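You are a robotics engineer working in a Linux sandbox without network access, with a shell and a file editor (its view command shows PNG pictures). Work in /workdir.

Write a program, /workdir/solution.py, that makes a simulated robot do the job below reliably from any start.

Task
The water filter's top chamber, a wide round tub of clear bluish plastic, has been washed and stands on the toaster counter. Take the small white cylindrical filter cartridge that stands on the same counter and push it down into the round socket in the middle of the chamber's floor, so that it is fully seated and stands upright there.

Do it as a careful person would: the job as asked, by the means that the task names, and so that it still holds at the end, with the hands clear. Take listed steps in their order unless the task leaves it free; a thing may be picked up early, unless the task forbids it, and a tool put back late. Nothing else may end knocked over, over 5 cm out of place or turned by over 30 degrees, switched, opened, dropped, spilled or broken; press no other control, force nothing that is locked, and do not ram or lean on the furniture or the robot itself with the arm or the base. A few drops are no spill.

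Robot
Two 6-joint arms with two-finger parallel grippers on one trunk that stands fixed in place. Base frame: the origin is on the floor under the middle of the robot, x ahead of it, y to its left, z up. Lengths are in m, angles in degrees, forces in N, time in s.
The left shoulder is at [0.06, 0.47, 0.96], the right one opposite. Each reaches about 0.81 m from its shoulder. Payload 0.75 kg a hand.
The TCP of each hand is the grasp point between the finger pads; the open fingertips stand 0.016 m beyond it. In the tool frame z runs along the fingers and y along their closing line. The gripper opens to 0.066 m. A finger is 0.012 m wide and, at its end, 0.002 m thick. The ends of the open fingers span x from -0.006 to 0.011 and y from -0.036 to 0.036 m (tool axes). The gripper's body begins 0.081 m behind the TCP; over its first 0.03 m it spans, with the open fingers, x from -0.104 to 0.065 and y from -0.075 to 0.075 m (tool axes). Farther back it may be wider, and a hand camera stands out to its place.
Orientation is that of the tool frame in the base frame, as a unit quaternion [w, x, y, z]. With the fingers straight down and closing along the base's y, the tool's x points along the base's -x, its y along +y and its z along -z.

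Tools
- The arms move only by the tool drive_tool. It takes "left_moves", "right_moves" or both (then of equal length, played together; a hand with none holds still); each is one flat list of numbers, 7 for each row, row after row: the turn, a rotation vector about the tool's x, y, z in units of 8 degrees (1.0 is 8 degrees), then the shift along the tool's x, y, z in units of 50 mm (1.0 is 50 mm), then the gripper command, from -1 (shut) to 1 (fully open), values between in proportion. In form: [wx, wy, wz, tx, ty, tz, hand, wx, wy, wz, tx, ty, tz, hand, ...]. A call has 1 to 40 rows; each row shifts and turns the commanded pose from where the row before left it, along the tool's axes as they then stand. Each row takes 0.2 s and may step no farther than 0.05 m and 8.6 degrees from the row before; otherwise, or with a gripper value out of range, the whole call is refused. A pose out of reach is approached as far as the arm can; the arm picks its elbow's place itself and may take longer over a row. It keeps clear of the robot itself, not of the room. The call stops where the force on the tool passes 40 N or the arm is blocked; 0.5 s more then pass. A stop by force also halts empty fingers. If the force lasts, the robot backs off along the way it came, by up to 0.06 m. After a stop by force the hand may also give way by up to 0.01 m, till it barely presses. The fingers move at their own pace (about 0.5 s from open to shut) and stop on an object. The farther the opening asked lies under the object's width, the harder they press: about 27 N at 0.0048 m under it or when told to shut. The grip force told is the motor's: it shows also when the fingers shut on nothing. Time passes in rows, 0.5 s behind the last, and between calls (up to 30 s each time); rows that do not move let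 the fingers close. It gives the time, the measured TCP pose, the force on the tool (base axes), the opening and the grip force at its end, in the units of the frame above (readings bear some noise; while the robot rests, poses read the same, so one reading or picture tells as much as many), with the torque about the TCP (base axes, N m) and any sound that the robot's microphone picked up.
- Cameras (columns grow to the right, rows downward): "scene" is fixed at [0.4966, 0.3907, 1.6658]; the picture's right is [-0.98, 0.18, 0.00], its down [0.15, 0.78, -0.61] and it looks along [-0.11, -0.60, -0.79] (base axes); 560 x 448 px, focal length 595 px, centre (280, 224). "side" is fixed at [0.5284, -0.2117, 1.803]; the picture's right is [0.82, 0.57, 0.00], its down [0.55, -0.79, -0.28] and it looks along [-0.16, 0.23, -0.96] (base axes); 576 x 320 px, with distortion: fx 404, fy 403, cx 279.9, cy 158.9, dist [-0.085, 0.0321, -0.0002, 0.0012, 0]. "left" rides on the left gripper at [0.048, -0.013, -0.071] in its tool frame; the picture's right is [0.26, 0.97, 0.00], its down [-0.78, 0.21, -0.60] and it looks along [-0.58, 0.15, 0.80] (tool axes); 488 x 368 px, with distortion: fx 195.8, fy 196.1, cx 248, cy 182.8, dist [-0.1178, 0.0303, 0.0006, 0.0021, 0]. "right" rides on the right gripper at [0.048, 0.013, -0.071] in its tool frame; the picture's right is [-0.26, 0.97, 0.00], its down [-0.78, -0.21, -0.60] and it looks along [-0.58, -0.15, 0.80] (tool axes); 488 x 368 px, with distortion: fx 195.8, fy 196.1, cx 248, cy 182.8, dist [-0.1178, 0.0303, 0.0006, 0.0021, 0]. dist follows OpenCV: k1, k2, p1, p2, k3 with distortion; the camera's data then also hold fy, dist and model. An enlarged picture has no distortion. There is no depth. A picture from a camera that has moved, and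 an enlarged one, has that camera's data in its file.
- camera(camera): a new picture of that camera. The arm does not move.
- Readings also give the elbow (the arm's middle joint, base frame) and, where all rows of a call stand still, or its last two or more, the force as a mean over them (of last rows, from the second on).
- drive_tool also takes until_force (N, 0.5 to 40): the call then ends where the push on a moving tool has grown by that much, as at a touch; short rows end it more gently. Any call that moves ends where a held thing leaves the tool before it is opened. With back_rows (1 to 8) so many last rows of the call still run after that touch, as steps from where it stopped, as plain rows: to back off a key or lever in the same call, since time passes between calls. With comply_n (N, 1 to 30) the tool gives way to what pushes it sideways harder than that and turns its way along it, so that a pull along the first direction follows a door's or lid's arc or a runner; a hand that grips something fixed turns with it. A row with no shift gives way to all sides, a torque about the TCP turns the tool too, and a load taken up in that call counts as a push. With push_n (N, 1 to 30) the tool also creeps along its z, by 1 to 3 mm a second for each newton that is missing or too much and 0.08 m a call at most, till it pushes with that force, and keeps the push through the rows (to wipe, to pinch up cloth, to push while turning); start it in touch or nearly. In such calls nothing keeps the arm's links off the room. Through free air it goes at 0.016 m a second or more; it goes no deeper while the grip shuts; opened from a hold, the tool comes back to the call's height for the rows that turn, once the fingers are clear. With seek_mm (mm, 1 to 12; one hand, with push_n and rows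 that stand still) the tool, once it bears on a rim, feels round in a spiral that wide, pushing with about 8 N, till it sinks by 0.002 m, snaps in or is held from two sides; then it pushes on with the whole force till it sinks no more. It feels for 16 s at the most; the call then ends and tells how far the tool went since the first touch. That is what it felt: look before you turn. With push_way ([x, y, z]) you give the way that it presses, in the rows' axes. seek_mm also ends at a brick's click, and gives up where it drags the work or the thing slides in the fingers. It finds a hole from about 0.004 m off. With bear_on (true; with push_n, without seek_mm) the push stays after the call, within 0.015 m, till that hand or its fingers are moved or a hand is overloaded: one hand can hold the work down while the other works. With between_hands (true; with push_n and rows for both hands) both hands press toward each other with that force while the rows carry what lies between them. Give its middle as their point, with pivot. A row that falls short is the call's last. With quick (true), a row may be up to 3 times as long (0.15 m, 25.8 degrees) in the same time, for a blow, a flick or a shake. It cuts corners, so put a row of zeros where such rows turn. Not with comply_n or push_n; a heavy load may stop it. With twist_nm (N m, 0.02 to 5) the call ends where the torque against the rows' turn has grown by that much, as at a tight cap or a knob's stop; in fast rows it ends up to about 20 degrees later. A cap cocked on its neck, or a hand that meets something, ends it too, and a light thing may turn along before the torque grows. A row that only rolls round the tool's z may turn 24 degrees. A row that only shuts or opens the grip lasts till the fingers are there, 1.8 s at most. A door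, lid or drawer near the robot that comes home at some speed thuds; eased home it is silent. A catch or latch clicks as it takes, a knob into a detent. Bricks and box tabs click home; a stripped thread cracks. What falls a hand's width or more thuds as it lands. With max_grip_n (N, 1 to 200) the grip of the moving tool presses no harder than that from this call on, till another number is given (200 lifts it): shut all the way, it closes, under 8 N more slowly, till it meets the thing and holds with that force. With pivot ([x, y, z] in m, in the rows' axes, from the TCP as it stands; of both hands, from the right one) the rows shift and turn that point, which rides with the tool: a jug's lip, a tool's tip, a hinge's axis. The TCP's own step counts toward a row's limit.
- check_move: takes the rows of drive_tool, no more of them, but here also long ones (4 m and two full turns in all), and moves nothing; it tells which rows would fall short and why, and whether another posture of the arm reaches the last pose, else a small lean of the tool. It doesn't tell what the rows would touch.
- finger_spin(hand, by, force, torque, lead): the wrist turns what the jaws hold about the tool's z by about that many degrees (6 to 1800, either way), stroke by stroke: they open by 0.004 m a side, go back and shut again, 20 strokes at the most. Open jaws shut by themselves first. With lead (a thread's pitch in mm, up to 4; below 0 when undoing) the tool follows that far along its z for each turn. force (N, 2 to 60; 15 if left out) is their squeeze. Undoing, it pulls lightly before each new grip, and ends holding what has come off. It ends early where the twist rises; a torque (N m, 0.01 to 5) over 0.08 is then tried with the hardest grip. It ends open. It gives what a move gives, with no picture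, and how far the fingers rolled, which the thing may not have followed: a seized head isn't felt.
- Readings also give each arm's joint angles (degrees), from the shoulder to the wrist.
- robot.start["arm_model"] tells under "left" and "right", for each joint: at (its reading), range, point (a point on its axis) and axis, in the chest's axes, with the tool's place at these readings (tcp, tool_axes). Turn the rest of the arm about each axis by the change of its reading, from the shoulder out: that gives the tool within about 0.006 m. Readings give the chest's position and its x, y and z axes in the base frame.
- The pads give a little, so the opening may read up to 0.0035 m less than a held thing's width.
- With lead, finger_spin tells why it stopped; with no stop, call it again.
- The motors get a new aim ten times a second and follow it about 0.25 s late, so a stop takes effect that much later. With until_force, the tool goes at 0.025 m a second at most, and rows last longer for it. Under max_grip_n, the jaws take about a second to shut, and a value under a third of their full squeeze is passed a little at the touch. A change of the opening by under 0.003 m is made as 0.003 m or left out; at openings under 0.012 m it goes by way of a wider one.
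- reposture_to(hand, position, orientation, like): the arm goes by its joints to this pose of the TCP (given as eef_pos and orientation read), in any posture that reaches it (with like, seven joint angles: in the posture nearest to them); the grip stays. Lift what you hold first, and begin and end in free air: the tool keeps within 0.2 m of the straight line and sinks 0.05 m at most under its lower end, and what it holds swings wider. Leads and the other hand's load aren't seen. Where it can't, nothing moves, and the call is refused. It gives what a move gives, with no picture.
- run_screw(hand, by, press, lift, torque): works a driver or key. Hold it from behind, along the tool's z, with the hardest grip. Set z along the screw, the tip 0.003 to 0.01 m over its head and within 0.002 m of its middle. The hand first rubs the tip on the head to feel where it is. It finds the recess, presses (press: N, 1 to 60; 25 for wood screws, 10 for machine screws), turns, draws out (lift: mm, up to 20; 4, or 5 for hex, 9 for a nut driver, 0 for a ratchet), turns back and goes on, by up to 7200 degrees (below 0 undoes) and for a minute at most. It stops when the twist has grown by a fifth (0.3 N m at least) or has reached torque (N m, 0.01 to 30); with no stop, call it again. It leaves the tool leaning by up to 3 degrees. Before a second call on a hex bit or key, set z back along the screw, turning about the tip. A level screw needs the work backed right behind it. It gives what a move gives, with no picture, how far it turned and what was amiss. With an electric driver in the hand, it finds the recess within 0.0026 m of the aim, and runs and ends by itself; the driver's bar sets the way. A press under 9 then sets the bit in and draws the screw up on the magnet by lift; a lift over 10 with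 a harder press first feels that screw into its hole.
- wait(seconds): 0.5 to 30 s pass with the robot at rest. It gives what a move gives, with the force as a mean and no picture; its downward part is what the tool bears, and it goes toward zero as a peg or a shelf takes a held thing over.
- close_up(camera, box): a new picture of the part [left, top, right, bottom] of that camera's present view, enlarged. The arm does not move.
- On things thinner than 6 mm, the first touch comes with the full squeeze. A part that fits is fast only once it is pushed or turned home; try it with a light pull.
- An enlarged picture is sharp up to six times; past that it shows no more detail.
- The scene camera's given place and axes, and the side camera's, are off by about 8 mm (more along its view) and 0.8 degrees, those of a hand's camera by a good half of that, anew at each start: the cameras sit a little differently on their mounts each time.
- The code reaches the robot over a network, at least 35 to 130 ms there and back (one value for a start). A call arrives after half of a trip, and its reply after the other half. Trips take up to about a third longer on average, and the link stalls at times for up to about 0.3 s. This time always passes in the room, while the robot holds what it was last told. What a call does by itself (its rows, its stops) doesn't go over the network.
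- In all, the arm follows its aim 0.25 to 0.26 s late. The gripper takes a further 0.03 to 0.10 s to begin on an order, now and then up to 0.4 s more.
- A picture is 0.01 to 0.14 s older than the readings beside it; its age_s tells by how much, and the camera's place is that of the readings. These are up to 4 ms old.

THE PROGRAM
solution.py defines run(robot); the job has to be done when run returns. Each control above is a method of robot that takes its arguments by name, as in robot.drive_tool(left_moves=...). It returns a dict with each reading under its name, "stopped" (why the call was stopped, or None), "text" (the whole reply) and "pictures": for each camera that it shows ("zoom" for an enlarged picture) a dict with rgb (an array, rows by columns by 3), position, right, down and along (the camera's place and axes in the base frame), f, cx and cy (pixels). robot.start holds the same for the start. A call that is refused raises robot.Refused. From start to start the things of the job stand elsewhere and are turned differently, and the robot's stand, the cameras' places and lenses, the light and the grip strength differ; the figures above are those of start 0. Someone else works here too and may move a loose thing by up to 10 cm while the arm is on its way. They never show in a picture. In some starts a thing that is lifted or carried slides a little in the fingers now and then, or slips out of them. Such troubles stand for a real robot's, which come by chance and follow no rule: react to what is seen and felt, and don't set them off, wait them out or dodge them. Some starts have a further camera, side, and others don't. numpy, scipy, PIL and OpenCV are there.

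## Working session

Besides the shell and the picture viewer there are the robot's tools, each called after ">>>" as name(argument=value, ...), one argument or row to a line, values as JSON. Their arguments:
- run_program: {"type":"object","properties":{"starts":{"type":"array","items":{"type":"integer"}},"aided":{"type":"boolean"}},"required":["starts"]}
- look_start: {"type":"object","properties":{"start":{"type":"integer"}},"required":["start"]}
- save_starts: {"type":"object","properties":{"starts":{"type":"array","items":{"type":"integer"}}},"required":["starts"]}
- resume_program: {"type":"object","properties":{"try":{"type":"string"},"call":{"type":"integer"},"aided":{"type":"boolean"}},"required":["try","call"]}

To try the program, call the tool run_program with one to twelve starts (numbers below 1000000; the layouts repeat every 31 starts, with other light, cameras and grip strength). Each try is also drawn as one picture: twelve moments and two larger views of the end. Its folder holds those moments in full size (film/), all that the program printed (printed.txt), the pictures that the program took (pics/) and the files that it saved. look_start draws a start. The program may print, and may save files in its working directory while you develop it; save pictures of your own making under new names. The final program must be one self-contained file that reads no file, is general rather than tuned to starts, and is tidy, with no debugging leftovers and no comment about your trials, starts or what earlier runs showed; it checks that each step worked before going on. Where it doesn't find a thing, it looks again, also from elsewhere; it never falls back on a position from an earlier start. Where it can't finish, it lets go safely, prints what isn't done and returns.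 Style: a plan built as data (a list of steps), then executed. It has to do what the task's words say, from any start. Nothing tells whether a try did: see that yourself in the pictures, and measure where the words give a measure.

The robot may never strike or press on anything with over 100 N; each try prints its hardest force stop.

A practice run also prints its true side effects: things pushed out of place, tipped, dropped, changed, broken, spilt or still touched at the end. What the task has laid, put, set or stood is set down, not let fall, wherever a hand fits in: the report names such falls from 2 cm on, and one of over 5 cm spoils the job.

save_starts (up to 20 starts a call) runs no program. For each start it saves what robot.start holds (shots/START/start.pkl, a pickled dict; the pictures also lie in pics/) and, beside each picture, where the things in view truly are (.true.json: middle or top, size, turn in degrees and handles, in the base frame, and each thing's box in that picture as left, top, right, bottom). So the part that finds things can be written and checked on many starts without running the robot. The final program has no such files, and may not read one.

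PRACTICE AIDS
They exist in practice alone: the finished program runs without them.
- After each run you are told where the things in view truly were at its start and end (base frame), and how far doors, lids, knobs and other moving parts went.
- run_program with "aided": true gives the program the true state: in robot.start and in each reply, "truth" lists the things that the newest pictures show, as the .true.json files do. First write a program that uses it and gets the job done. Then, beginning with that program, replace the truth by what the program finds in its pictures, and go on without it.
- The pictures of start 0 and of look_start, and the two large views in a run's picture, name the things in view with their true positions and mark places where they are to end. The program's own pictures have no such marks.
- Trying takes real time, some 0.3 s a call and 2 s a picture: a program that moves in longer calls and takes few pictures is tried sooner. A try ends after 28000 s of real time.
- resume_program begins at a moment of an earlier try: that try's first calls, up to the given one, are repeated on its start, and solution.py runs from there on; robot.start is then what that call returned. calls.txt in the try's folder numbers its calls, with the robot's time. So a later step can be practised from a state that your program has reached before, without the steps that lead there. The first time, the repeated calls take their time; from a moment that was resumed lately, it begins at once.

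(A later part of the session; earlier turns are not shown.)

```bash
cd /workdir; cat dev/vis.py; cat dev/dbg.py; cat dev/build.sh dev/sum.sh dev/lg.sh
```

```text
import itertools
from functools import partial

import cv2
import numpy as np
from scipy.spatial.transform import Rotation

UP = np.array([0.0, 0.0, 1.0])

# Cartridge: (radius, height) of its foot, seal, shoulder, knob base and knob top.
PROFILE = np.array([[0.0197, 0.0], [0.0228, 0.0508], [0.0214, 0.0557],
                    [0.0116, 0.0607], [0.0077, 0.075]])
FACETS = 14
# Finger: (x, distance outward from its pad, z) in the tool frame.
FINGER = np.array([[-0.0225, 0.0057, -0.040], [-0.0019, 0.0, 0.0165], [0.0082, 0.0, 0.0165],
                   [0.0082, 0.0012, 0.0165], [0.019, 0.027, -0.040]])


def turn(vector):
    return Rotation.from_rotvec(vector).as_matrix()


def unit(v):
    return v / np.maximum(np.linalg.norm(v, axis=-1, keepdims=True), 1e-12)


def circle(radius, height, angles):
    return np.stack(np.broadcast_arrays(radius * np.cos(angles), radius * np.sin(angles), height), -1)


class View:
    """A picture with its camera, and the part of it that the fingers leave free."""

    def __init__(self, picture):
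        self.rgb = picture['rgb']
        self.eye = np.array(picture['position'], float)
        self.axes = np.column_stack([picture[k] for k in ('right', 'down', 'along')])
        self.focal = np.array([picture['f'], picture.get('fy', picture['f'])])
        self.middle = np.array([picture['cx'], picture['cy']]) - 0.5
        self.dist = picture.get('dist', np.zeros(5))
        self.log = cv2.GaussianBlur(np.log(self.rgb.astype(np.float32) + 25), (0, 0), 0.9)
        self.free = np.ones(self.rgb.shape[:2], np.float32)

    def project(self, points):
        local = (points - self.eye) @ self.axes
        x, y = np.moveaxis(local[..., :2] / np.maximum(local[..., 2:], 1e-3), -1, 0)
        k1, k2, p1, p2, k3 = self.dist
        r2 = np.minimum(x * x + y * y, 4)
        scale = 1 + r2 * (k1 + r2 * (k2 + r2 * k3))
        bent = [x * scale + 2 * p1 * x * y + p2 * (r2 + 2 * x * x),
                y * scale + 2 * p2 * x * y + p1 * (r2 + 2 * y * y)]
        return self.middle + self.focal * np.stack(bent, -1)

    def ray(self, pixels):
        lens = np.array([[self.focal[0], 0, self.middle[0]], [0, self.focal[1], self.middle[1]], [0, 0, 1]])
        flat = cv2.undistortPoints(np.reshape(pixels, (-1, 1, 2)).astype(float), lens, np.array(self.dist, float))[:, 0]
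        return unit(np.column_stack([flat, np.ones(len(flat))]) @ self.axes.T)


def sample(image, pixels, border=cv2.BORDER_CONSTANT):
    grid = np.clip(pixels, -1e4, 1e4).astype(np.float32).reshape(-1, pixels.shape[-2], 2)
    parts = [cv2.remap(image, grid[i:i + 30000], None, cv2.INTER_LINEAR, borderMode=border)
             for i in range(0, len(grid), 30000)]
    return np.concatenate(parts).reshape(pixels.shape[:-1] + image.shape[2:])


class Edges:
    """Points on the edges of a model, in its own frame.

    tint is the change of colour from inside to outside, or zero where any change counts."""

    def __init__(self):
        self.parts = []

    def add(self, name, starts, ends, inside, tint=(0, 0, 0), weight=1.0, steps=3):
        share = (np.arange(steps)[:, None, None] + 0.5) / steps
        points = (starts + share * (ends - starts)).reshape(-1, 3)
        count = len(points)
        self.parts.append((points, np.tile(unit(ends - starts), (steps, 1)),
                           np.broadcast_to(inside, (steps, len(starts), 3)).reshape(-1, 3),
                           np.tile(np.array(tint, float), (count, 1)), np.full(count, weight), np.full(count, name)))

    def seen(self, test=None):
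        columns = [np.concatenate(column) for column in zip(*self.parts)]
        keep = test(columns[0], columns[5]) if test else slice(None)
        self.points, self.tangent, self.inside, self.tint, self.weight, self.name = (c[keep] for c in columns)
        return self


def cartridge_edges(eye):
    """The edges of the cartridge that show from eye (given in its frame)."""
    angles = np.arange(FACETS) * 2 * np.pi / FACETS
    rings = [circle(radius, height, angles) for radius, height in PROFILE]
    edges = Edges()
    for level, name, tint, weight in ((0, 'foot', (0, 0, 0), 0.7), (1, 'seal', (1, 0.5, 0), 1.0),
                                      (2, 'shoulder', (0, 0, 0), 0.7), (3, 'neck', (0, 0, 0), 0.5),
                                      (4, 'knob', (0, 0, 0), 1.0)):
        edges.add(name, rings[level], np.roll(rings[level], -1, 0), PROFILE[level, 1] * UP, tint, weight)
    under_seal = circle(PROFILE[2, 0], PROFILE[1, 1] - 0.002, angles)
    for low, high in ((rings[0], under_seal), (rings[3], rings[4])):
        facing = np.sum(np.cross(np.roll(low, -1, 0) - low, high - low) * (eye - low), 1) > 0
        outline = facing != np.roll(facing, 1)
        if outline.any():
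            edges.add('side', low[outline], high[outline], high[0, 2] * UP, weight=0.7, steps=6)

    def unhidden(points, names):
        path = points[:, None] + np.geomspace(0.002, 0.08, 30)[:, None] * unit(eye - points)[:, None]
        width = np.interp(path[..., 2], [0, 0.049, *PROFILE[1:, 1]], [PROFILE[0, 0], PROFILE[2, 0], *PROFILE[1:, 0]], 0, 0)
        clear = ~(np.hypot(path[..., 0], path[..., 1]) < 0.972 * width).any(1)
        far_side = np.sum(unit(points[:, :2]) * unit(eye - points)[:, :2], 1) < -0.22 * unit(eye - points)[:, 2]
        return clear & ((names != 'shoulder') | far_side) & ((names != 'seal') | ~far_side)

    return edges.seen(unhidden)


def match_edges(view, edges, place, axes, reach):
    """Looks across each model edge for the picture's edge: its pixel, the normal and a strength."""
    pixels = view.project(place + edges.points @ axes.T)
    along = unit(view.project(place + (edges.points + 1e-4 * edges.tangent) @ axes.T) - pixels)
    normal = along[:, ::-1] * [1, -1]
    normal *= np.where(np.sum(normal * (pixels - view.project(place + edges.inside @ axes.T)), 1) < 0, -1, 1)[:, None]
    steps = np.arange(-int(reach) - 2, int(reach) + 3)
    line = pixels[:, None] + steps[:, None] * normal[:, None]
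    colours = np.mean([sample(view.log, line + k * along[:, None], cv2.BORDER_REPLICATE) for k in (-1.5, 0, 1.5)], 0)
    change = (colours[:, 2:] - colours[:, :-2]) / 2
    signed = np.einsum('nsc,nc->ns', change, unit(edges.tint))
    response = np.where(edges.tint.any(1)[:, None], np.maximum(signed, 0), np.linalg.norm(change, axis=2))
    free = sample(view.free, line) > 0.99
    left, mid, right = response[:, :-2], response[:, 1:-1], response[:, 2:]
    peak = (mid >= left) & (mid > right) & free[:, 2:-2]
    best = np.argmax(peak * np.sqrt(mid) * np.exp(-0.5 * (steps[2:-2] / reach) ** 2), 1)
    left, mid, right, peak = (a[np.arange(len(best)), best] for a in (left, mid, right, peak))
    offset = steps[2:-2][best] + 0.5 * (left - right) / np.minimum(left - 2 * mid + right, -1e-9) * peak
    shown = free[:, len(steps) // 2]
    return pixels + offset[:, None] * normal, normal, mid * peak * shown, shown


class Fit:
    """The pose of a model that best lays its edges on those of a picture.

    spread is how far the pose may be from the guess: three lengths and three angles (degrees) about pivot."""

    def __init__(self, view, model, place, axes, spread, reaches, pivot=np.zeros(3)):
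        spread = np.r_[spread[:3], np.radians(spread[3:])]
        centre = place + axes @ pivot

        def posed(x):
            turned = turn(x[3:] * spread[3:]) @ axes
            return centre + x[:3] * spread[:3] - turned @ pivot, turned

        def misfit(x):
            place, axes = posed(x)
            return np.sum((view.project(place + edges.points @ axes.T) - found) * normal, 1)

        x = np.zeros(6)
        for reach in reaches:
            self.place, self.axes = posed(x)
            edges = model((view.eye - self.place) @ self.axes)
            found, normal, strength, shown = match_edges(view, edges, self.place, self.axes, reach)
            trust = edges.weight * np.minimum(strength / 0.03, 1)
            for _ in range(4):
                error = misfit(x)
                slope = np.column_stack([(misfit(x + 1e-3 * e) - error) / 1e-3 for e in np.eye(6)])
                weight = trust / (1 + (error / (0.35 * reach)) ** 2) / (0.5 * reach) ** 2
                x -= np.linalg.solve((slope.T * weight) @ slope + np.eye(6), (slope.T * weight) @ error + x)
        self.place, self.axes = posed(x)
        self.up = self.axes[:, 2]
        self.names = edges.name[shown]
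        self.hits = ((np.abs(misfit(x)) < 0.6 * reaches[-1]) & (strength > 0.012))[shown]
        self.debug = (edges, found, normal, strength, shown, misfit(x))

    def share(self, *names):
        """The share of the named edges' visible points that lie on an edge of the picture."""
        chosen = np.isin(self.names, names) if names else np.ones(len(self.names), bool)
        return self.hits[chosen].sum() / max(chosen.sum(), 10)


def seal_image(view, width):
    """Bright where a thin dark blue line of about that width (px) runs."""
    size = 2 * int(np.ceil(width + 1.5)) + 1
    kernel = cv2.getStructuringElement(cv2.MORPH_ELLIPSE, (size, size))
    blue = cv2.morphologyEx(view.log[..., 2] - view.log[..., 0], cv2.MORPH_TOPHAT, kernel)
    dark = cv2.morphologyEx(view.log[..., 0], cv2.MORPH_BLACKHAT, kernel)
    return np.sqrt(np.clip(np.minimum(2 * blue, dark) - 0.05, 0, 0.5)) * view.free


def seal_guesses(view, places, count=3):
    """The places (of the foot) that best fit the blue seal of an upright cartridge, with their scores."""
    distance = np.linalg.norm(places + PROFILE[1, 1] * UP - view.eye, axis=1)
    scale = view.focal[0] / np.median(distance)
    image = cv2.GaussianBlur(seal_image(view, 0.003 * scale), (0, 0), 0.0007 * scale)
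    bearing = np.arctan2(*(view.eye - places)[:, 1::-1].T)
    angles = bearing[:, None] + np.radians(np.linspace(-85, 85, 18))
    on, within, beyond = (sample(image, view.project(places[:, None] + circle(radius, PROFILE[1, 1], angles)))
                          for radius in (0.0220, 0.0160, 0.0290))
    score = np.mean(on - 0.5 * (within + beyond), 1)
    guesses = []
    for _ in range(count):
        best = np.argmax(score)
        guesses.append((score[best], places[best]))
        score[np.linalg.norm(places - places[best], axis=1) < 0.03] = -1
    return guesses


def grid(middle, spans, steps):
    lines = [np.arange(-round(s / d), round(s / d) + 1) * d for s, d in zip(spans, steps)]
    return middle + np.stack(np.meshgrid(*lines), -1).reshape(-1, 3)


def tipping(start, end):
    """The least turn that takes the direction start to end."""
    return turn(unit(np.cross(start, end)) * np.arccos(np.clip(start @ end, -1, 1)))


def fit_cartridge(view, guesses, tilt=5.0):
    """The best fit from these guesses (foot, axis)."""
    def refine(place, axes):
        scale = view.focal[0] / np.linalg.norm(place + PROFILE[1, 1] * axes[:, 2] - view.eye)
        reaches = np.maximum(scale * np.array([0.003, 0.002, 0.0012, 0.0008, 0.0005]), 2)
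        return Fit(view, cartridge_edges, place, axes, [0.01, 0.01, 0.01, tilt, tilt, 15], reaches, PROFILE[1, 1] * UP)

    best = max((refine(place, tipping(UP, up)) for place, up in guesses), key=Fit.share)
    spins = np.arange(3) * 2 * np.pi / FACETS / 3
    return max([best] + [refine(best.place, best.axes @ turn(spin * UP)) for spin in spins], key=Fit.share)


def finger_corners(opening, side):
    return FINGER * [1, side, 1] + [0, side * opening / 2, 0]


def finger_edges(opening):
    """The outline of both fingers as the hand's camera sees it, in the tool frame."""
    edges = Edges()
    for side in (-1, 1):
        corners = finger_corners(opening, side)
        inside = np.array([0.003, side * (opening / 2 + 0.001), 0.0])
        for start, end, steps in ((1, 0, 24), (1, 2, 8), (3, 4, 24)):
            edges.add('finger', corners[[start]], corners[[end]], inside, (1, 1, 1), steps=steps)
    return edges.seen()


def fit_fingers(view, place, axes, opening):
    """The tool's pose as the picture shows it, near the pose that was read."""
    edges = finger_edges(opening)
    scale = view.focal[0] / 0.1
    shifts = grid(place, [0.012] * 3, [0.0012] * 3)
    bright = cv2.GaussianBlur(np.minimum(view.log.mean(2), np.log(130)), (0, 0), 0.0005 * scale)
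    across = unit(np.cross(edges.tangent, edges.points - (view.eye - place) @ axes))
    across *= np.sign(np.sum(across * (edges.points - edges.inside), 1))[:, None]
    outside, inside = (sample(bright, view.project(shifts[:, None] + (edges.points + k * across) @ axes.T), cv2.BORDER_REPLICATE)
                       for k in (0.0012, -0.0012))
    guess = shifts[np.argmax(np.mean(outside - inside, 1))]
    return Fit(view, lambda eye: edges, guess, axes, [0.005] * 3 + [0.6] * 3,
               np.maximum(scale * np.array([0.002, 0.001, 0.0005]), 2), (view.eye - guess) @ axes)


# Chamber: (radius, height) of its base, floor, socket (inside and outside) and rim.
TUB = {'base': (0.0945, 0.0), 'floor': (0.0918, 0.001), 'bore': (0.0254, 0.021), 'socket': (0.029, 0.021),
       'rim': (0.096, 0.090)}


def hide(view, corners):
    """Marks the convex hull of the corners as covered."""
    outline = cv2.convexHull(np.clip(view.project(corners), -5e3, 5e3).astype(np.int32))
    cv2.fillConvexPoly(view.free, outline, 0)
    cv2.polylines(view.free, [outline], True, 0, 5)


def hide_fingers(view, place, axes, opening):
    for side in (-1, 1):
        corners = finger_corners(opening, side)
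        root = np.array([[-0.031, 0.008, -0.062], [0.020, 0.037, -0.062], [0.024, 0.007, -0.040], [0.024, 0.029, -0.040],
                         [-0.031, 0.008, -0.08], [0.005, 0.037, -0.08]])
        root = root * [1, side, 1] + [0, side * opening / 2, 0]
        hide(view, place + np.vstack([corners, root[:2]]) @ axes.T)
        hide(view, place + root @ axes.T)
    hide(view, place + np.array([[x, y, z] for x, z in ((-0.021, -0.068), (-0.021, -0.09)) for y in (-0.06, 0, 0.06)]) @ axes.T)


def hide_cartridge(view, place, axes):
    angles = np.arange(FACETS) * 2 * np.pi / FACETS
    hide(view, place + np.vstack([circle(radius, height, angles) for radius, height in PROFILE]) @ axes.T)


def tub_edges(eye):
    """The edges of the chamber that show from eye (given in its frame)."""
    angles = np.arange(96) * 2 * np.pi / 96
    edges = Edges()
    for name, tint, weight, every in (('rim', (-1, 0, 1), 1, 1), ('base', (0, 0, 0), 0.5, 1), ('floor', (0, 0, 0), 1, 1),
                                      ('socket', (-1, -1, -1), 1, 3), ('bore', (1, 1, 1), 1, 3)):
        ring = circle(*TUB[name], angles[::every])
        across = 1e-4 * np.cross(UP, ring)
        edges.add(name, ring - across, ring + across, TUB[name][1] * UP, -np.array(tint) if name == 'rim' else tint, weight, 1)

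    def unhidden(points, names):
        radius, height = TUB['rim']
        beyond = unit(points[:, :2]) @ eye[:2] - radius
        at_rim = points + (eye - points) * ((height - points[:, 2:]) / (eye[2] - points[:, 2:]))
        through_top = np.hypot(*at_rim[:, :2].T) < radius - 0.012
        return np.select([names == 'rim', names == 'base'], [beyond < -0.005, beyond > 0.03], through_top)

    return edges.seen(unhidden)


def tub_guess(view, places):
    """The place (of the base) whose outline best parts blue from not blue, with its score."""
    scale = view.focal[0] / np.median(np.linalg.norm(places - view.eye, axis=1))
    blue = cv2.GaussianBlur(view.log[..., 2] - view.log[..., 0], (0, 0), min(0.002 * scale, 2))
    angles = np.arange(40) * 2 * np.pi / 40
    radius, height = TUB['rim']
    facing = (view.eye - places) @ circle(1, 0, angles).T > radius
    within, beyond = (view.project(places[:, None] + circle(radius * k, height * ~facing, angles)) for k in (0.92, 1.06))
    shown = (sample(view.free, within) > 0.99) & (sample(view.free, beyond) > 0.99)
    step = np.clip(sample(blue, within) - sample(blue, beyond), -0.12, 0.12) * shown
    score = step.sum(1) / np.sqrt(len(angles) * np.maximum(shown.sum(1), 12)) / 0.12
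    return score.max(), places[np.argmax(score)]


def fit_tub(view, place, up=UP, tilt=4.0, reach=0.008):
    scale = view.focal[0] / np.linalg.norm(place + 0.05 * UP - view.eye)
    reaches = np.maximum(scale * np.geomspace(reach, 0.002, 6), 2)
    return Fit(view, tub_edges, place, turn(np.cross(UP, up)), [0.015] * 3 + [tilt, tilt, 1], reaches, TUB['rim'][1] * UP)


# ---- development wrapper
import pickle, traceback
np.set_printoptions(precision=1, suppress=True, linewidth=220)
DATA = []
LOG = open('log.txt', 'w')
def log(*a): print(*a, file=LOG, flush=True)
STATE = {'truth': {}, 'job': None, 'tag': ''}
class Spy:
    def __init__(s, robot): s.r = robot; s.start = robot.start; s.Refused = robot.Refused
    def __getattr__(s, name):
        def call(**kw):
            r = getattr(s.r, name)(**kw)
            t = r.get('truth') or []
            if isinstance(t, dict): t = t.get('things', [])
            for x in t: STATE['truth'][x['name']] = x
            if name in ('camera', 'close_up'):
                j = STATE['job']; arm = [a for a in getattr(j, 'arms', []) if a.side == kw['camera']]
                DATA.append(dict(tag=STATE['tag'], cam=kw['camera'], box=kw.get('box'), pic=list(r['pictures'].values())[0], truth=t, time=j.reply['time'],
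                    arm=arm and dict(read=arm[0].reading(), skew=arm[0].skew, mount=arm[0].mount, w=arm[0].opening, held=arm[0].held), tub=getattr(j, 'tub', None), cart=getattr(j, 'cartridge', None)))
            return r
        return call
def wrap(cls, name, after):
    f = getattr(cls, name)
    def g(self, *a, **k):
        old = STATE['tag']; STATE['tag'] = (old + '/' + name) if cls is Job else old
        try: out = f(self, *a, **k)
        finally: STATE['tag'] = old
        after(self, out, *a, **k); return out
    setattr(cls, name, g)
def tr(name):
    x = STATE['truth'].get(name)
    return np.array(x['centre']) * 1e3 if x else np.zeros(3), x['tilt'] if x else -1
def trs():
    c, t = tr('new filter cartridge'); k, _ = tr('filter top chamber')
    return 'TRUE c %s tilt %s c-k %s' % (c, t, c - k + [0, 0, 45 - 37])
def d_drive(a, out, rows, **k):
    r = a.job.reply
    log('  drive %s n%d t%.1f' % (a.side[0], len(rows), r['time']), a.place * 1e3, a.angles(a.place, a.axes), 'D%.0f' % (1e3 * a.stretch(a.place, a.axes)), 'F', r[a.side + '_contact_force'], 'w%.1f' % (a.opening * 1e3), 'q', np.round(r[a.side + '_joint angles'])[4:], out or '', [l for l in r['text'].split('\n') if 'sound' in l or 'hear' in l] or '', k or '')
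wrap(Arm, 'drive', d_drive)
def d_fing(a, o):
    if getattr(a, '_q', None) != a.mount_quality: log('  fingers', a.mount * 1e3, '%.2f' % a.mount_quality)
    a._q = a.mount_quality
wrap(Arm, 'find_fingers', d_fing)
LAST = {}
def spyfit(name):
    f = globals()[name]
    def g(*a, **k):
        out = f(*a, **k); LAST[name] = out
        if DATA: DATA[-1].setdefault('fits', []).append((name, out.place, out.axes, out.share(), a[0].eye, a[0].axes))
        return out
    globals()[name] = g
spyfit('fit_tub'); spyfit('fit_cartridge')
def shares(n): f = LAST[n]; return ' '.join('%s%.2f' % (k[:2], f.share(k)) for k in dict.fromkeys(f.names)) + ' all%.2f' % f.share()
sk = lambda a: Rotation.from_matrix(a.skew).as_rotvec(degrees=True)[:2]
wrap(Job, 'see_tub', lambda j, o, a, *x: log('see_tub', o and j.tub * 1e3, sk(a), shares('fit_tub'), 'TRUE', tr('filter top chamber')[0]))
wrap(Job, 'see_cartridge', lambda j, o, a, *x, **k: log('see_cart', o is not None and j.cartridge * 1e3, o is not None and np.degrees(o.up[:2]), sk(a), shares('fit_cartridge'), trs()))
def d_held(j, o, a, *x, **k):
    foot, axis = a.held; d = PAD - foot; h = d @ axis
    log('held h%.1f' % (h * 1e3), (d - h * axis) * 1e3, 'lean %.1f roll %.1f' % (np.degrees(np.arctan2(axis[0], -axis[2])), np.degrees(axis[1])), shares('fit_cartridge'), trs())
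wrap(Job, 'see_held', d_held)
wrap(Job, 'track_tub', lambda j, o, a: log('track foot', a.held and (a.held_pose()[0] - j.tub) * 1e3, 'tub', j.tub * 1e3, sk(a), 'gap %.1f' % (1e3 * headroom(a.place, a.axes, j.tub, a.opening)), shares('fit_tub'), trs()))
wrap(Job, 'look_from_room', lambda j, o: log('room', j.tub is not None and j.tub * 1e3, j.cartridge is not None and j.cartridge * 1e3))
for n in 'survey sight_tub pick lift carry_to_tub enter_tub lower_into_socket let_go hold_knob press set_down withdraw inspect make_safe stand_up'.split():
    if hasattr(Job, n): wrap(Job, n, lambda j, o, *a, n=n: log('== done', n, 't', j.reply['time'], *[getattr(x, 'side', x) for x in a]))
_si = Setback.__init__
def si(self, *a): log('!! SETBACK', STATE['tag'], *a); _si(self, *a)
Setback.__init__ = si
_init = Job.__init__
def init(self, robot): STATE['job'] = self; _init(self, robot)
Job.__init__ = init
_run = run
def run(robot):
    try: _run(Spy(robot))
    except Exception: log(traceback.format_exc()); print(traceback.format_exc()[-100:])
    finally: pickle.dump(DATA, open('data.pkl', 'wb'))
#!/bin/sh
# build.sh [python statements to append before the wrapper]
cd /workdir; { cat dev/vis.py dev/act.py; echo; echo "$1"; cat dev/dbg.py; } > solution.py; python3 -c "import ast;ast.parse(open('solution.py').read())"
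#!/bin/sh
# sum.sh 021 : short account of the runs
for d in /workdir/runs/$1_start*; do echo "## $(basename $d): $(grep -h '^== done' $d/log.txt | awk '{printf "%s%s ", substr($3,1,5), ($3=="pick"? "("substr($6,1,1)","$7","substr($8,1,5)")":"")}' | sed 's/sight //g; s/withd //g; s/surve //g') t=$(grep -h '^== done' $d/log.txt | tail -1 | awk '{print $5}')"
grep -h 'SETBACK\|Error\|Refused' $d/log.txt | cut -c1-150; grep -h 'stopped in' $d/log.txt | sed 's/ q \[[^]]*\]//' | cut -c1-170; done
#!/bin/sh
# lg.sh run from_t to_t : compact log between two robot times
awk -v a=$2 -v b=$3 '/^  drive/{t=substr($4,2)+0} t>=a && t<=b' /workdir/runs/$1/log.txt | sed 's/ q \[[^]]*\]//; s/ \(fo\|ri\|se\)[0-9].* all/ all/; s/ (the readings.*//; s/(right hand): //; s/(left hand): //; s/  */ /g' | cut -c1-170
```

```bash
cd /workdir; dev/sum.sh 021
```

```text
## 021_start0: pick(r,45,0.04) lift let_g set_d pick(l,40,0.04) lift carry let_g set_d  t=143.5
!! SETBACK /carry_to_tub the left arm was stopped: stopped in row 1 (left hand): the force on the tool passed its limit at 40 N (the readings are from
!! SETBACK /pick the cartridge cannot be reached
!! SETBACK /pick the cartridge cannot be reached
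!! SETBACK /pick the cartridge cannot be reached
!! SETBACK /pick the cartridge cannot be reached
!! SETBACK /pick the cartridge cannot be reached
!! SETBACK /pick the cartridge cannot be reached
  drive l n10 t88.5 [ 447.8  -15.7 1087.5] [36.2 40.4 -0.2] D592 F [-16.8, 28.2, -13.6] w41.5 stopped in row 1 (left hand): the force on the tool passed its limit at 40 N
!! SETBACK /carry_to_tub the left arm was stopped: stopped in row 1 (left hand): the force on the tool passed its limit at 40 N (the readings are from after the stop); th
## 021_start2: pick(r,44,0.042) lift carry enter let_g hold_ lower press let_g inspe  t=98.1
!! SETBACK /lower_into_socket the right arm was stopped: stopped in row 1 (right hand): the force on the tool passed its limit at 40 N (the readings a
  drive r n1 t47.3 [557.5   7.7 960.3] [12.8 38.4 -0.7] D593 F [-22.5, -23.5, -7.1] w40.7 stopped in row 1 (right hand): the force on the tool passed its limit at 40 N (t
!! SETBACK /lower_into_socket the right arm was stopped: stopped in row 1 (right hand): the force on the tool passed its limit at 40 N (the readings are from after the st
  drive l n40 t89.9 [556.   10.9 992. ] [13.4 40.9 -0. ] D582 F [17.0, -19.1, 8.1] w21.8 stopped in row 3 (left hand): the force on the tool changed by as much as was ask
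## 021_start3: pick(r,42,0.04) lift carry enter lower let_g hold_ lower press let_g inspe  t=92.0
  drive r n40 t82.5 [555.5   7.1 993.8] [13.2 44.2  0.5] D582 F [17.0, 20.7, 8.5] w20.8 stopped in row 3 (right hand): the force on the tool changed by as much as was ask
## 021_start5: pick(r,45,0.04) lift let_g set_d pick(r,45,0.04) lift let_g set_d pick(l,46,0.046) lift carry enter lower let_g hold_ lower press let_g hold_ lower press let_g inspe  t=271.2
!! SETBACK /pick the fingers do not come to the cartridge
!! SETBACK /pick the cartridge cannot be reached
!! SETBACK /withdraw the left arm was stopped: stopped in row 4 (left hand): the force on the tool passed its limit at 40 N (the readings are from aft
!! SETBACK /withdraw the left arm was stopped: stopped in row 4 (left hand): the force on the tool passed its limit at 40 N (the readings are from aft
!! SETBACK /withdraw the left arm was stopped: stopped in row 4 (left hand): the force on the tool passed its limit at 40 N (the readings are from aft
  drive l n40 t221.6 [657.2 113.3 990.8] [13.2 45.1 -0.1] D586 F [-21.2, 12.8, -6.9] w20.6 stopped in row 3 (left hand): the force on the tool changed by as much as was a
  drive l n8 t225.8 [ 648.9  117.3 1026.2] [13.5 43.7  0.3] D593 F [-28.4, 17.8, -8.7] w57.7 stopped in row 4 (left hand): the force on the tool passed its limit at 40 N 
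!! SETBACK /withdraw the left arm was stopped: stopped in row 4 (left hand): the force on the tool passed its limit at 40 N (the readings are from after the stop); the co
  drive l n9 t228.1 [ 642.8  120.7 1019.7] [13.5 42.   0.8] D590 F [-26.7, 18.9, -9.2] w57.7 stopped in row 4 (left hand): the force on the tool passed its limit at 40 N 
!! SETBACK /withdraw the left arm was stopped: stopped in row 4 (left hand): the force on the tool passed its limit at 40 N (the readings are from after the stop); the co
  drive l n8 t231.5 [ 635.9  124.  1027.4] [13.6 40.6  1.3] D591 F [-28.6, 18.2, -9.8] w57.7 stopped in row 4 (left hand): the force on the tool passed its limit at 40 N 
!! SETBACK /withdraw the left arm was stopped: stopped in row 4 (left hand): the force on the tool passed its limit at 40 N (the readings are from after the stop); the co
  drive l n40 t263.6 [657.1 114.1 991.7] [12.5 48.1 -0.4] D574 F [-6.4, 3.9, -1.0] w20.2 stopped in row 16 (left hand): the force on the tool changed by as much as was as
## 021_start7: pick(r,42,0.04) lift carry carry let_g set_d pick(r,42,0.04) lift carry let_g  t=136.6
!! SETBACK /enter_tub the cartridge has turned too far in the fingers
!! SETBACK  the right arm was stopped: stopped in row 4 (right hand): the force on the tool passed its limit at 40 N (the readings are from after the 
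!! SETBACK /enter_tub the right arm was stopped: stopped in row 2 (right hand): the force on the tool passed its limit at 40 N (the readings are from 
!! SETBACK /pick the cartridge cannot be reached
!! SETBACK /pick the cartridge cannot be reached
!! SETBACK /pick the cartridge cannot be reached
!! SETBACK /pick the cartridge cannot be reached
  drive r n7 t48.3 [ 525.2   -5.6 1044.2] [13.2 35.9  0.6] D590 F [-22.2, -24.4, -12.8] w42.4 stopped in row 4 (right hand): the force on the tool passed its limit at 40 
!! SETBACK  the right arm was stopped: stopped in row 4 (right hand): the force on the tool passed its limit at 40 N (the readings are from after the stop); the commanded
  drive r n2 t109.5 [551.2  10.5 993. ] [12.8 36.9  0. ] D596 F [-23.7, -26.4, -9.5] w42.4 stopped in row 2 (right hand): the force on the tool passed its limit at 40 N (
!! SETBACK /enter_tub the right arm was stopped: stopped in row 2 (right hand): the force on the tool passed its limit at 40 N (the readings are from after the stop); the
## 021_start9: pick(r,45,0.04) lift let_g set_d pick(r,45,0.04) lift let_g set_d pick(l,49,0.049) lift carry enter carry let_g set_d  t=218.8
!! SETBACK /pick the cartridge cannot be reached
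!! SETBACK /lower_into_socket the cartridge sits too high in the fingers
!! SETBACK  the left arm was stopped: stopped in row 4 (left hand): the force on the tool passed its limit at 40 N (the readings are from after the st
!! SETBACK  the left arm was stopped: stopped in row 4 (left hand): the force on the tool passed its limit at 40 N (the readings are from after the st
!! SETBACK  the left arm was stopped: stopped in row 4 (left hand): the force on the tool passed its limit at 40 N (the readings are from after the st
!! SETBACK  the left arm was stopped: stopped in row 3 (left hand): the force on the tool passed its limit at 40 N (the readings are from after the st
!! SETBACK /pick the fingers do not come to the cartridge
  drive l n9 t173.4 [ 601.2   22.6 1026.8] [12.6 46.7  0.7] D595 F [-23.8, 22.1, -10.2] w41.0 stopped in row 4 (left hand): the force on the tool passed its limit at 40 N
!! SETBACK  the left arm was stopped: stopped in row 4 (left hand): the force on the tool passed its limit at 40 N (the readings are from after the stop); the commanded p
  drive l n9 t176.7 [ 596.6   26.4 1024.3] [12.7 44.5  1.1] D595 F [-9.2, 8.2, -0.7] w41.0 stopped in row 4 (left hand): the force on the tool passed its limit at 40 N (t
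!! SETBACK  the left arm was stopped: stopped in row 4 (left hand): the force on the tool passed its limit at 40 N (the readings are from after the stop); the commanded p
  drive l n9 t180.0 [ 590.2   31.7 1024.5] [12.8 42.2  1.7] D595 F [-22.9, 21.3, -8.8] w41.0 stopped in row 4 (left hand): the force on the tool passed its limit at 40 N 
!! SETBACK  the left arm was stopped: stopped in row 4 (left hand): the force on the tool passed its limit at 40 N (the readings are from after the stop); the commanded p
  drive l n9 t183.2 [ 585.1   35.5 1020.9] [12.7 40.   2.1] D595 F [-24.6, 21.9, -10.6] w41.0 stopped in row 3 (left hand): the force on the tool passed its limit at 40 N
!! SETBACK  the left arm was stopped: stopped in row 3 (left hand): the force on the tool passed its limit at 40 N (the readings are from after the stop); the commanded p
```

```bash
cd /workdir; dev/lg.sh 021_start0 0 75 | head -120
```

```text
room [583.3 62. 910. ] [ 513. -142.8 910. ]
 drive l n10 t4.7 [ 293.5 451.1 1156.9] [184.6 0.7 0.3] D462 F [12.7, -2.1, 8.9] w66.0 
 drive r n28 t10.9 [ 302.6 -328. 1167. ] [25.3 -0.6 0. ] D496 F [3.6, 3.9, -0.7] w66.0 
 drive r n5 t12.5 [ 298.3 -331.6 1231.2] [24.8 29.8 0.1] D483 F [6.9, 5.0, 13.6] w66.0 
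 drive r n12 t15.5 [ 436.6 -34.4 1140.4] [17. 58. -0.4] D506 F [-8.9, -14.2, -6.1] w66.0 
 fingers [-0.6 -0.9 0. ] 1.00
see_tub [550.1 65.4 918.8] [-3.6 -1.5] all0.96 TRUE [560. 60. 955.]
== done sight_tub t 15.5 right
== done survey t 15.5
 drive r n6 t18.0 [ 420.2 -130.4 1072.8] [43.6 45. -0.5] D476 F [9.7, 14.8, 2.8] w66.0 
see_cart [ 474.5 -155.4 914.4] [-0.3 0. ] [-3.6 -1.2] all0.87 TRUE c [ 488. -163. 947.] tilt 0 c-k [ -72. -223. 0.]
 drive r n2 t20.4 [ 380.8 -157.5 1088.7] [44.6 45.1 -0.1] D448 F [8.9, 12.4, 5.1] w66.0 
see_cart [ 470. -155.1 913.7] [-0.1 0.1] [-3.5 -1.1] all0.79 TRUE c [ 488. -163. 947.] tilt 0 c-k [ -72. -223. 0.]
 drive r n6 t22.7 [ 410. -158.2 1048.6] [41.3 45.6 1.3] D432 F [-0.1, 2.2, 7.6] w66.0 
see_cart [ 472.7 -157.1 912.9] [ 0.2 -0.4] [-3.9 -1.3] all0.76 TRUE c [ 488. -163. 947.] tilt 0 c-k [ -72. -223. 0.]
 drive r n5 t24.8 [ 445.1 -159.8 1003.1] [38.6 44.7 -0.4] D433 F [-10.0, -11.5, -1.5] w66.0 
see_cart [ 475. -158.8 912.4] [ 0. -0.] [-4. -1.4] all0.91 TRUE c [ 488. -163. 947.] tilt 0 c-k [ -72. -223. 0.]
 drive r n3 t26.4 [ 464.4 -158.2 975.5] [37.5 44.7 -0.4] D435 F [-11.4, -11.6, -0.4] w66.0 
see_cart [ 476. -159.4 911.5] [0.3 0.1] [-3.9 -1.7] all0.89 TRUE c [ 488. -163. 947.] tilt 0 c-k [ -72. -223. 0.]
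 drive r n3 t28.0 [ 474.1 -156.3 959.6] [36.8 45.7 1. ] D432 F [1.0, 4.0, 6.9] w66.0 
see_cart [ 475.8 -160.3 911.2] [0.4 0. ] [-3.9 -1.7] all0.89 TRUE c [ 488. -163. 947.] tilt 0 c-k [ -72. -223. 0.]
 drive r n2 t29.4 [ 470.7 -160.6 951.3] [36.9 45.2 0.2] D427 F [1.7, 3.7, 6.7] w66.0 
see_cart [ 475.3 -160.6 910.6] [0.5 0.2] [-3.9 -1.7] all0.84 TRUE c [ 488. -163. 947.] tilt 0 c-k [ -72. -223. 0.]
 drive r n2 t31.6 [ 470.8 -160.9 950.9] [36.7 45.3 -0. ] D427 F [-4.1, -3.7, 2.9] w41.5 
held h38.6 [ 0.7 -1.1 0.8] lean 45.7 roll 0.3 all0.90 TRUE c [ 488. -165. 948.] tilt 0 c-k [ -72. -225. 1.]
== done pick t 31.6 right 45 0.04
 drive r n3 t33.0 [ 468. -163.7 953.4] [37.1 43.3 -1.7] D432 F [-1.9, -2.9, -9.9] w41.5 
 drive r n2 t34.0 [ 471.1 -160.7 973. ] [36.7 44.9 -0.4] D436 F [-1.3, 0.1, -10.8] w41.5 
held h39.0 [ 0.8 -1.2 0.8] lean 45.2 roll 0.3 all0.90 TRUE c [ 488. -165. 968.] tilt 0 c-k [ -72. -225. 21.]
 drive r n9 t36.7 [ 474.2 -158.2 1075.6] [36.6 45.1 -0.1] D485 F [-0.3, -1.5, -11.5] w41.5 
held h38.7 [ 0.7 -0.9 0.7] lean 45.0 roll 0.4 all0.89 TRUE c [ 489. -164. 1069.] tilt 1 c-k [ -71. -224. 122.]
== done lift t 36.7 right
 drive r n8 t39.1 [ 456.2 -60.8 1093.8] [13.1 46.3 -0.4] D504 F [-13.3, -14.3, -7.9] w41.5 
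held h39.3 [ 1. -0.1 1. ] lean 45.2 roll 0.4 all0.88 TRUE c [ 468. -60. 1079.] tilt 1 c-k [ -92. -120. 132.]
 drive r n10 t41.9 [459.9 -50.3 988.5] [13.1 46.1 -0.1] D466 F [2.7, 2.6, 5.9] w41.5 
held h39.3 [ 1.1 -0.8 1.1] lean 45.1 roll 0.3 all0.89 TRUE c [471. -50. 973.] tilt 1 c-k [ -89. -110. 26.]
 drive r n6 t43.9 [458.4 -51.3 962.3] [12.8 45.8 -0.3] D457 F [1.5, 3.8, 9.7] w41.5 
held h39.4 [ 1.3 -0.6 1.3] lean 45.0 roll 0.2 all0.90 TRUE c [469. -51. 948.] tilt 1 c-k [ -91. -111. 1.]
 drive r n2 t45.1 [458.8 -50.6 961.7] [12.6 46.6 -0.3] D455 F [0.8, 2.5, 13.6] w41.5 
 drive r n2 t46.2 [458.2 -51.2 961.9] [12.6 46. -0.2] D456 F [-2.1, -2.3, 2.5] w41.5 
 drive r n2 t47.4 [457.5 -53.6 959.4] [13. 45.1 -0.5] D456 F [-4.7, -6.8, 2.0] w58.5 
== done let_go t 47.4 right
== done set_down t 47.4 right
 drive r n9 t49.8 [ 458.2 -54.1 1018.2] [13.3 42.6 -1.2] D486 F [0.1, -1.2, -8.7] w58.5 
 drive r n3 t51.0 [ 457.8 -53.2 1045.1] [13. 45. -0.3] D490 F [4.6, 3.9, -3.0] w58.5 
 drive r n8 t53.2 [ 427.6 -73.1 1110. ] [13.8 46. -0.1] D491 F [6.6, 8.0, -1.1] w58.5 
 drive r n2 t54.2 [ 427.5 -73.2 1110.7] [13.8 46.1 -0.3] D491 F [9.6, 10.6, 1.1] w66.0 
== done withdraw t 54.2 right
 drive r n14 t57.6 [ 286.5 -448.3 1171.1] [24.3 46. 1.2] D373 F [4.1, 3.0, 0.5] w66.0 
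 drive l n28 t63.9 [ 297.2 331.3 1172.3] [25.4 0.3 0. ] D495 F [-10.3, 6.4, -13.0] w66.0 
 drive l n5 t65.5 [ 304.1 326.6 1227.5] [24.6 29.1 0.4] D485 F [8.7, -7.0, 13.6] w66.0 
 drive l n8 t67.7 [ 394.3 146.2 1159.3] [18.1 59.1 -0.3] D430 F [1.4, -1.9, 7.0] w66.0 
 fingers [-2.3 -0.8 3.1] 1.00
see_tub [563.7 58.5 912. ] [-0. -1.2] all0.84 TRUE [560. 60. 955.]
== done sight_tub t 67.7 left
 drive l n7 t70.5 [ 372.3 -26.7 1089.4] [42.1 40.1 1. ] D577 F [-8.8, 24.4, -9.6] w66.0 
see_cart [465.2 -49. 915.7] [-1. 0.3] [ 0.3 -0.2] all0.80 TRUE c [469. -51. 947.] tilt 0 c-k [ -91. -111. 0.]
 drive l n6 t72.8 [ 410.3 -36.4 1043.3] [39.7 39.9 -0.5] D573 F [1.6, -4.4, 7.3] w66.0 
see_cart [466.2 -48.8 913.4] [-0.7 0.2] [0.5 0.4] all0.81 TRUE c [469. -51. 947.] tilt 0 c-k [ -91. -111. 0.]
 drive l n4 t74.6 [ 440.1 -41.1 1003.2] [38.5 39.1 0.6] D578 F [-14.0, 24.9, -5.4] w66.0 
see_cart [467.9 -49.3 912.7] [ 0.4 -0.1] [0.4 0.1] all0.92 TRUE c [469. -51. 947.] tilt 0 c-k [ -91. -111. 0.]
```

```bash
cd /workdir; dev/lg.sh 021_start0 75 150 | head -90
```

```text
 drive l n3 t76.3 [458.6 -46.5 976.6] [37.1 40.1 0.1] D579 F [-15.9, 26.2, -4.4] w66.0 
see_cart [468.5 -49.3 911.7] [ 0.4 -0. ] [ 0.3 -0.3] all0.88 TRUE c [469. -51. 947.] tilt 0 c-k [ -91. -111. 0.]
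 drive l n3 t77.8 [463.9 -51. 960. ] [36.7 40.9 -0.5] D579 F [2.3, -5.2, 6.7] w66.0 
see_cart [468.5 -48.9 910.7] [ 0.1 -0.1] [ 0.3 -0.3] all0.89 TRUE c [469. -51. 947.] tilt 0 c-k [ -91. -111. 0.]
 drive l n2 t79.2 [464.2 -48.6 951.8] [36.9 40. -0.3] D577 F [1.6, -3.8, 4.8] w66.0 
see_cart [468.9 -48.8 911. ] [-0. -0.2] [ 0.3 -0.3] all0.93 TRUE c [469. -51. 947.] tilt 0 c-k [ -91. -111. 0.]
 drive l n2 t81.4 [465. -48.5 951.1] [36.6 40.3 -0.1] D577 F [-1.9, 1.4, 4.8] w41.5 
held h38.1 [0.9 0.7 0.8] lean 40.4 roll 0.2 all0.95 TRUE c [470. -50. 948.] tilt 0 c-k [ -90. -110. 1.]
== done pick t 81.4 left 40 0.04
 drive l n3 t82.7 [462.7 -46.5 964.4] [36.7 38.9 0.3] D582 F [-14.0, 24.4, -6.6] w41.5 
 drive l n2 t83.8 [465.8 -46.8 973. ] [36.8 39.8 0.2] D584 F [-12.7, 22.8, -6.6] w41.5 
held h37.8 [0.9 0.9 0.8] lean 39.9 roll 0.3 all0.94 TRUE c [471. -48. 970.] tilt 0 c-k [ -89. -108. 23.]
 drive l n10 t86.5 [ 452.2 -23. 1053.9] [36.6 38.8 1.6] D593 F [0.4, 0.4, -10.2] w41.5 
 drive l n2 t87.6 [ 449. -18.5 1076.9] [36.5 39.7 0.5] D594 F [-0.6, -0.1, -11.0] w41.5 
held h38.2 [1.2 0.9 1. ] lean 39.9 roll 0.4 all0.93 TRUE c [ 454. -20. 1073.] tilt 1 c-k [-106. -80. 126.]
== done lift t 87.6 left
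 drive l n10 t88.5 [ 447.8 -15.7 1087.5] [36.2 40.4 -0.2] D592 F [-16.8, 28.2, -13.6] w41.5 stopped in row 1 the force on the tool passed its limit at 40 N
!! SETBACK /carry_to_tub the left arm was stopped: stopped in row 1 the force on the tool passed its limit at 40 N
 drive r n2 t89.6 [ 284.8 -450.7 1171.5] [24.1 46.1 1.3] D372 F [2.7, -3.7, -0.7] w66.0 
== done withdraw t 89.6 right
 drive l n10 t92.2 [ 440.7 116. 1082.4] [16.7 46.5 0.6] D464 F [12.5, -15.3, 3.3] w41.5 
held h38.0 [1.5 1.3 1.2] lean 39.8 roll 0.0 all0.89 TRUE c [ 446. 114. 1079.] tilt 7 c-k [-114. 54. 132.]
see_tub [561.8 60.9 910.5] [ 0.5 -1.1] all0.88 TRUE [560. 60. 955.]
== done carry_to_tub t 92.2 left
 drive l n12 t95.6 [ 466.7 -48.1 1089.6] [13.1 45.6 -0.3] D587 F [-18.0, 26.1, -13.3] w41.5 
held h37.8 [0.9 0.3 0.8] lean 40.0 roll 0.1 all0.89 TRUE c [ 471. -52. 1087.] tilt 6 c-k [ -89. -112. 140.]
 drive l n10 t98.5 [468.9 -58.1 986.4] [13. 40.3 0.1] D572 F [-0.9, 0.2, 3.2] w41.5 
held h39.4 [1. 0.8 0.9] lean 40.1 roll 0.1 all0.87 TRUE c [473. -62. 981.] tilt 1 c-k [ -87. -122. 34.]
 drive l n6 t100.7 [469.9 -55.9 955.9] [13.2 40.2 -0.3] D562 F [-3.3, 6.1, 2.8] w41.5 
held h38.4 [1.1 0.4 0.9] lean 40.2 roll 0.1 all0.89 TRUE c [474. -60. 952.] tilt 1 c-k [ -86. -120. 5.]
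 drive l n2 t101.8 [470.6 -56.9 956.1] [12.8 40.5 -0.2] D563 F [1.5, -6.7, 12.8] w41.5 
 drive l n2 t102.8 [469.1 -54.4 954.7] [12.6 39.5 0. ] D563 F [-16.3, 22.7, -4.6] w41.5 
 drive l n2 t104.9 [468.7 -54.7 954.7] [12.8 39.5 0.1] D563 F [-6.5, 7.4, -2.0] w58.5 
== done let_go t 104.9 left
== done set_down t 104.9 left
 drive l n9 t107.3 [ 469.3 -53.9 1038.7] [13.2 39.7 -0.1] D590 F [-19.1, 27.5, -11.2] w58.5 
 drive l n8 t109.5 [ 440. -26.8 1073.4] [13.7 38.3 0.4] D575 F [18.0, -24.8, 6.6] w58.5 
 drive l n3 t110.7 [ 433.1 -21.8 1089.1] [13.3 38. 0.4] D576 F [0.9, -0.4, -9.1] w58.5 
 drive l n2 t111.9 [ 431.5 -22.4 1094.2] [13.5 38.5 0.3] D577 F [-2.7, 3.5, -10.3] w66.0 
== done withdraw t 111.9 left
room [561.8 60.9 910.5] [498.9 -40.3 910. ]
 drive l n18 t117.5 [ 289.7 452.3 1176.9] [23.6 38.7 -2.8] D395 F [6.9, -4.0, 6.8] w66.0 
 drive r n16 t121.3 [ 419.1 -36.3 1135.7] [17.6 57.1 -0.5] D491 F [-8.8, -13.7, -6.3] w66.0 
see_tub [550.3 67.3 920.5] [-3.4 -1.4] all0.92 TRUE [561. 60. 955.]
== done sight_tub t 121.3 right
== done survey t 121.3
!! SETBACK /pick the cartridge cannot be reached
 drive r n2 t122.6 [ 419.5 -34.9 1136.2] [17.6 57.2 -0.1] D492 F [-7.7, -13.5, -5.9] w66.0 
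== done withdraw t 122.6 right
 drive l n2 t123.6 [ 289. 454.2 1176.3] [23.6 38.6 -2.6] D394 F [4.6, -3.5, 3.1] w66.0 
== done withdraw t 123.6 left
room [550.3 67.3 920.5] [498.8 -40.3 910. ]
 drive r n1 t125.7 [ 412. -26.7 1143.5] [16.8 57.5 -0.1] D496 F [-4.4, -8.8, -7.2] w66.0 
see_tub [550.2 66.3 921. ] [-3.7 -1.4] all0.93 TRUE [561. 60. 955.]
== done sight_tub t 125.7 right
== done survey t 125.7
!! SETBACK /pick the cartridge cannot be reached
 drive r n2 t127.0 [ 411.6 -26.3 1144. ] [16.6 57.3 -0.2] D496 F [-3.2, -7.7, -6.0] w66.0 
== done withdraw t 127.0 right
 drive l n2 t128.0 [ 288.7 454.5 1176.2] [23.6 38.6 -2.6] D394 F [4.9, -1.8, 2.6] w66.0 
== done withdraw t 128.0 left
room [550.2 66.3 921. ] [499. -41. 910.]
 drive r n1 t130.2 [ 411.4 -25.8 1145.1] [16.9 57.5 -0.2] D497 F [5.4, 8.2, -0.8] w66.0 
see_tub [550.8 66.2 921.5] [-3.6 -1.5] all0.94 TRUE [561. 60. 955.]
== done sight_tub t 130.2 right
== done survey t 130.2
!! SETBACK /pick the cartridge cannot be reached
 drive r n2 t131.4 [ 411.4 -25.9 1145.3] [16.9 57.5 -0.2] D497 F [5.8, 8.3, -0.4] w66.0 
== done withdraw t 131.4 right
 drive l n2 t132.4 [ 288.4 454.4 1176.1] [23.6 38.6 -2.6] D394 F [5.4, -2.1, 1.5] w66.0 
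== done withdraw t 132.4 left
room [550.8 66.2 921.5] [498.9 -39.9 910. ]
 drive r n1 t134.7 [ 410.7 -28.6 1150.7] [16.7 57.8 -0.1] D497 F [8.6, 15.6, 6.1] w66.0 
see_tub [550.8 65.4 922.2] [-3.6 -1.2] all0.91 TRUE [561. 60. 955.]
== done sight_tub t 134.7 right
== done survey t 134.7
!! SETBACK /pick the cartridge cannot be reached
 drive r n2 t135.9 [ 410.4 -29.6 1151.2] [16.5 57.8 0. ] D496 F [9.7, 16.8, 6.5] w66.0 
== done withdraw t 135.9 right
 drive l n2 t136.9 [ 288.2 454.6 1176.2] [23.6 38.7 -2.6] D394 F [2.9, -1.8, 1.5] w66.0 
== done withdraw t 136.9 left
room [550.8 65.4 922.2] [498.8 -40.4 910. ]
 drive r n1 t139.0 [ 411.3 -30.4 1151.8] [16.9 58. 0.1] D496 F [7.0, 11.9, 2.1] w66.0 
see_tub [550.5 66.5 921.5] [-3.5 -1.4] all0.96 TRUE [561. 60. 955.]
== done sight_tub t 139.0 right
== done survey t 139.0
!! SETBACK /pick the cartridge cannot be reached
 drive r n2 t140.3 [ 411.3 -30.6 1152. ] [16.8 58.2 -0. ] D496 F [5.8, 10.4, 1.0] w66.0 
== done withdraw t 140.3 right
 drive l n2 t141.3 [ 288. 454.8 1176.3] [23.5 38.7 -2.6] D394 F [2.8, -1.7, 0.9] w66.0 
```

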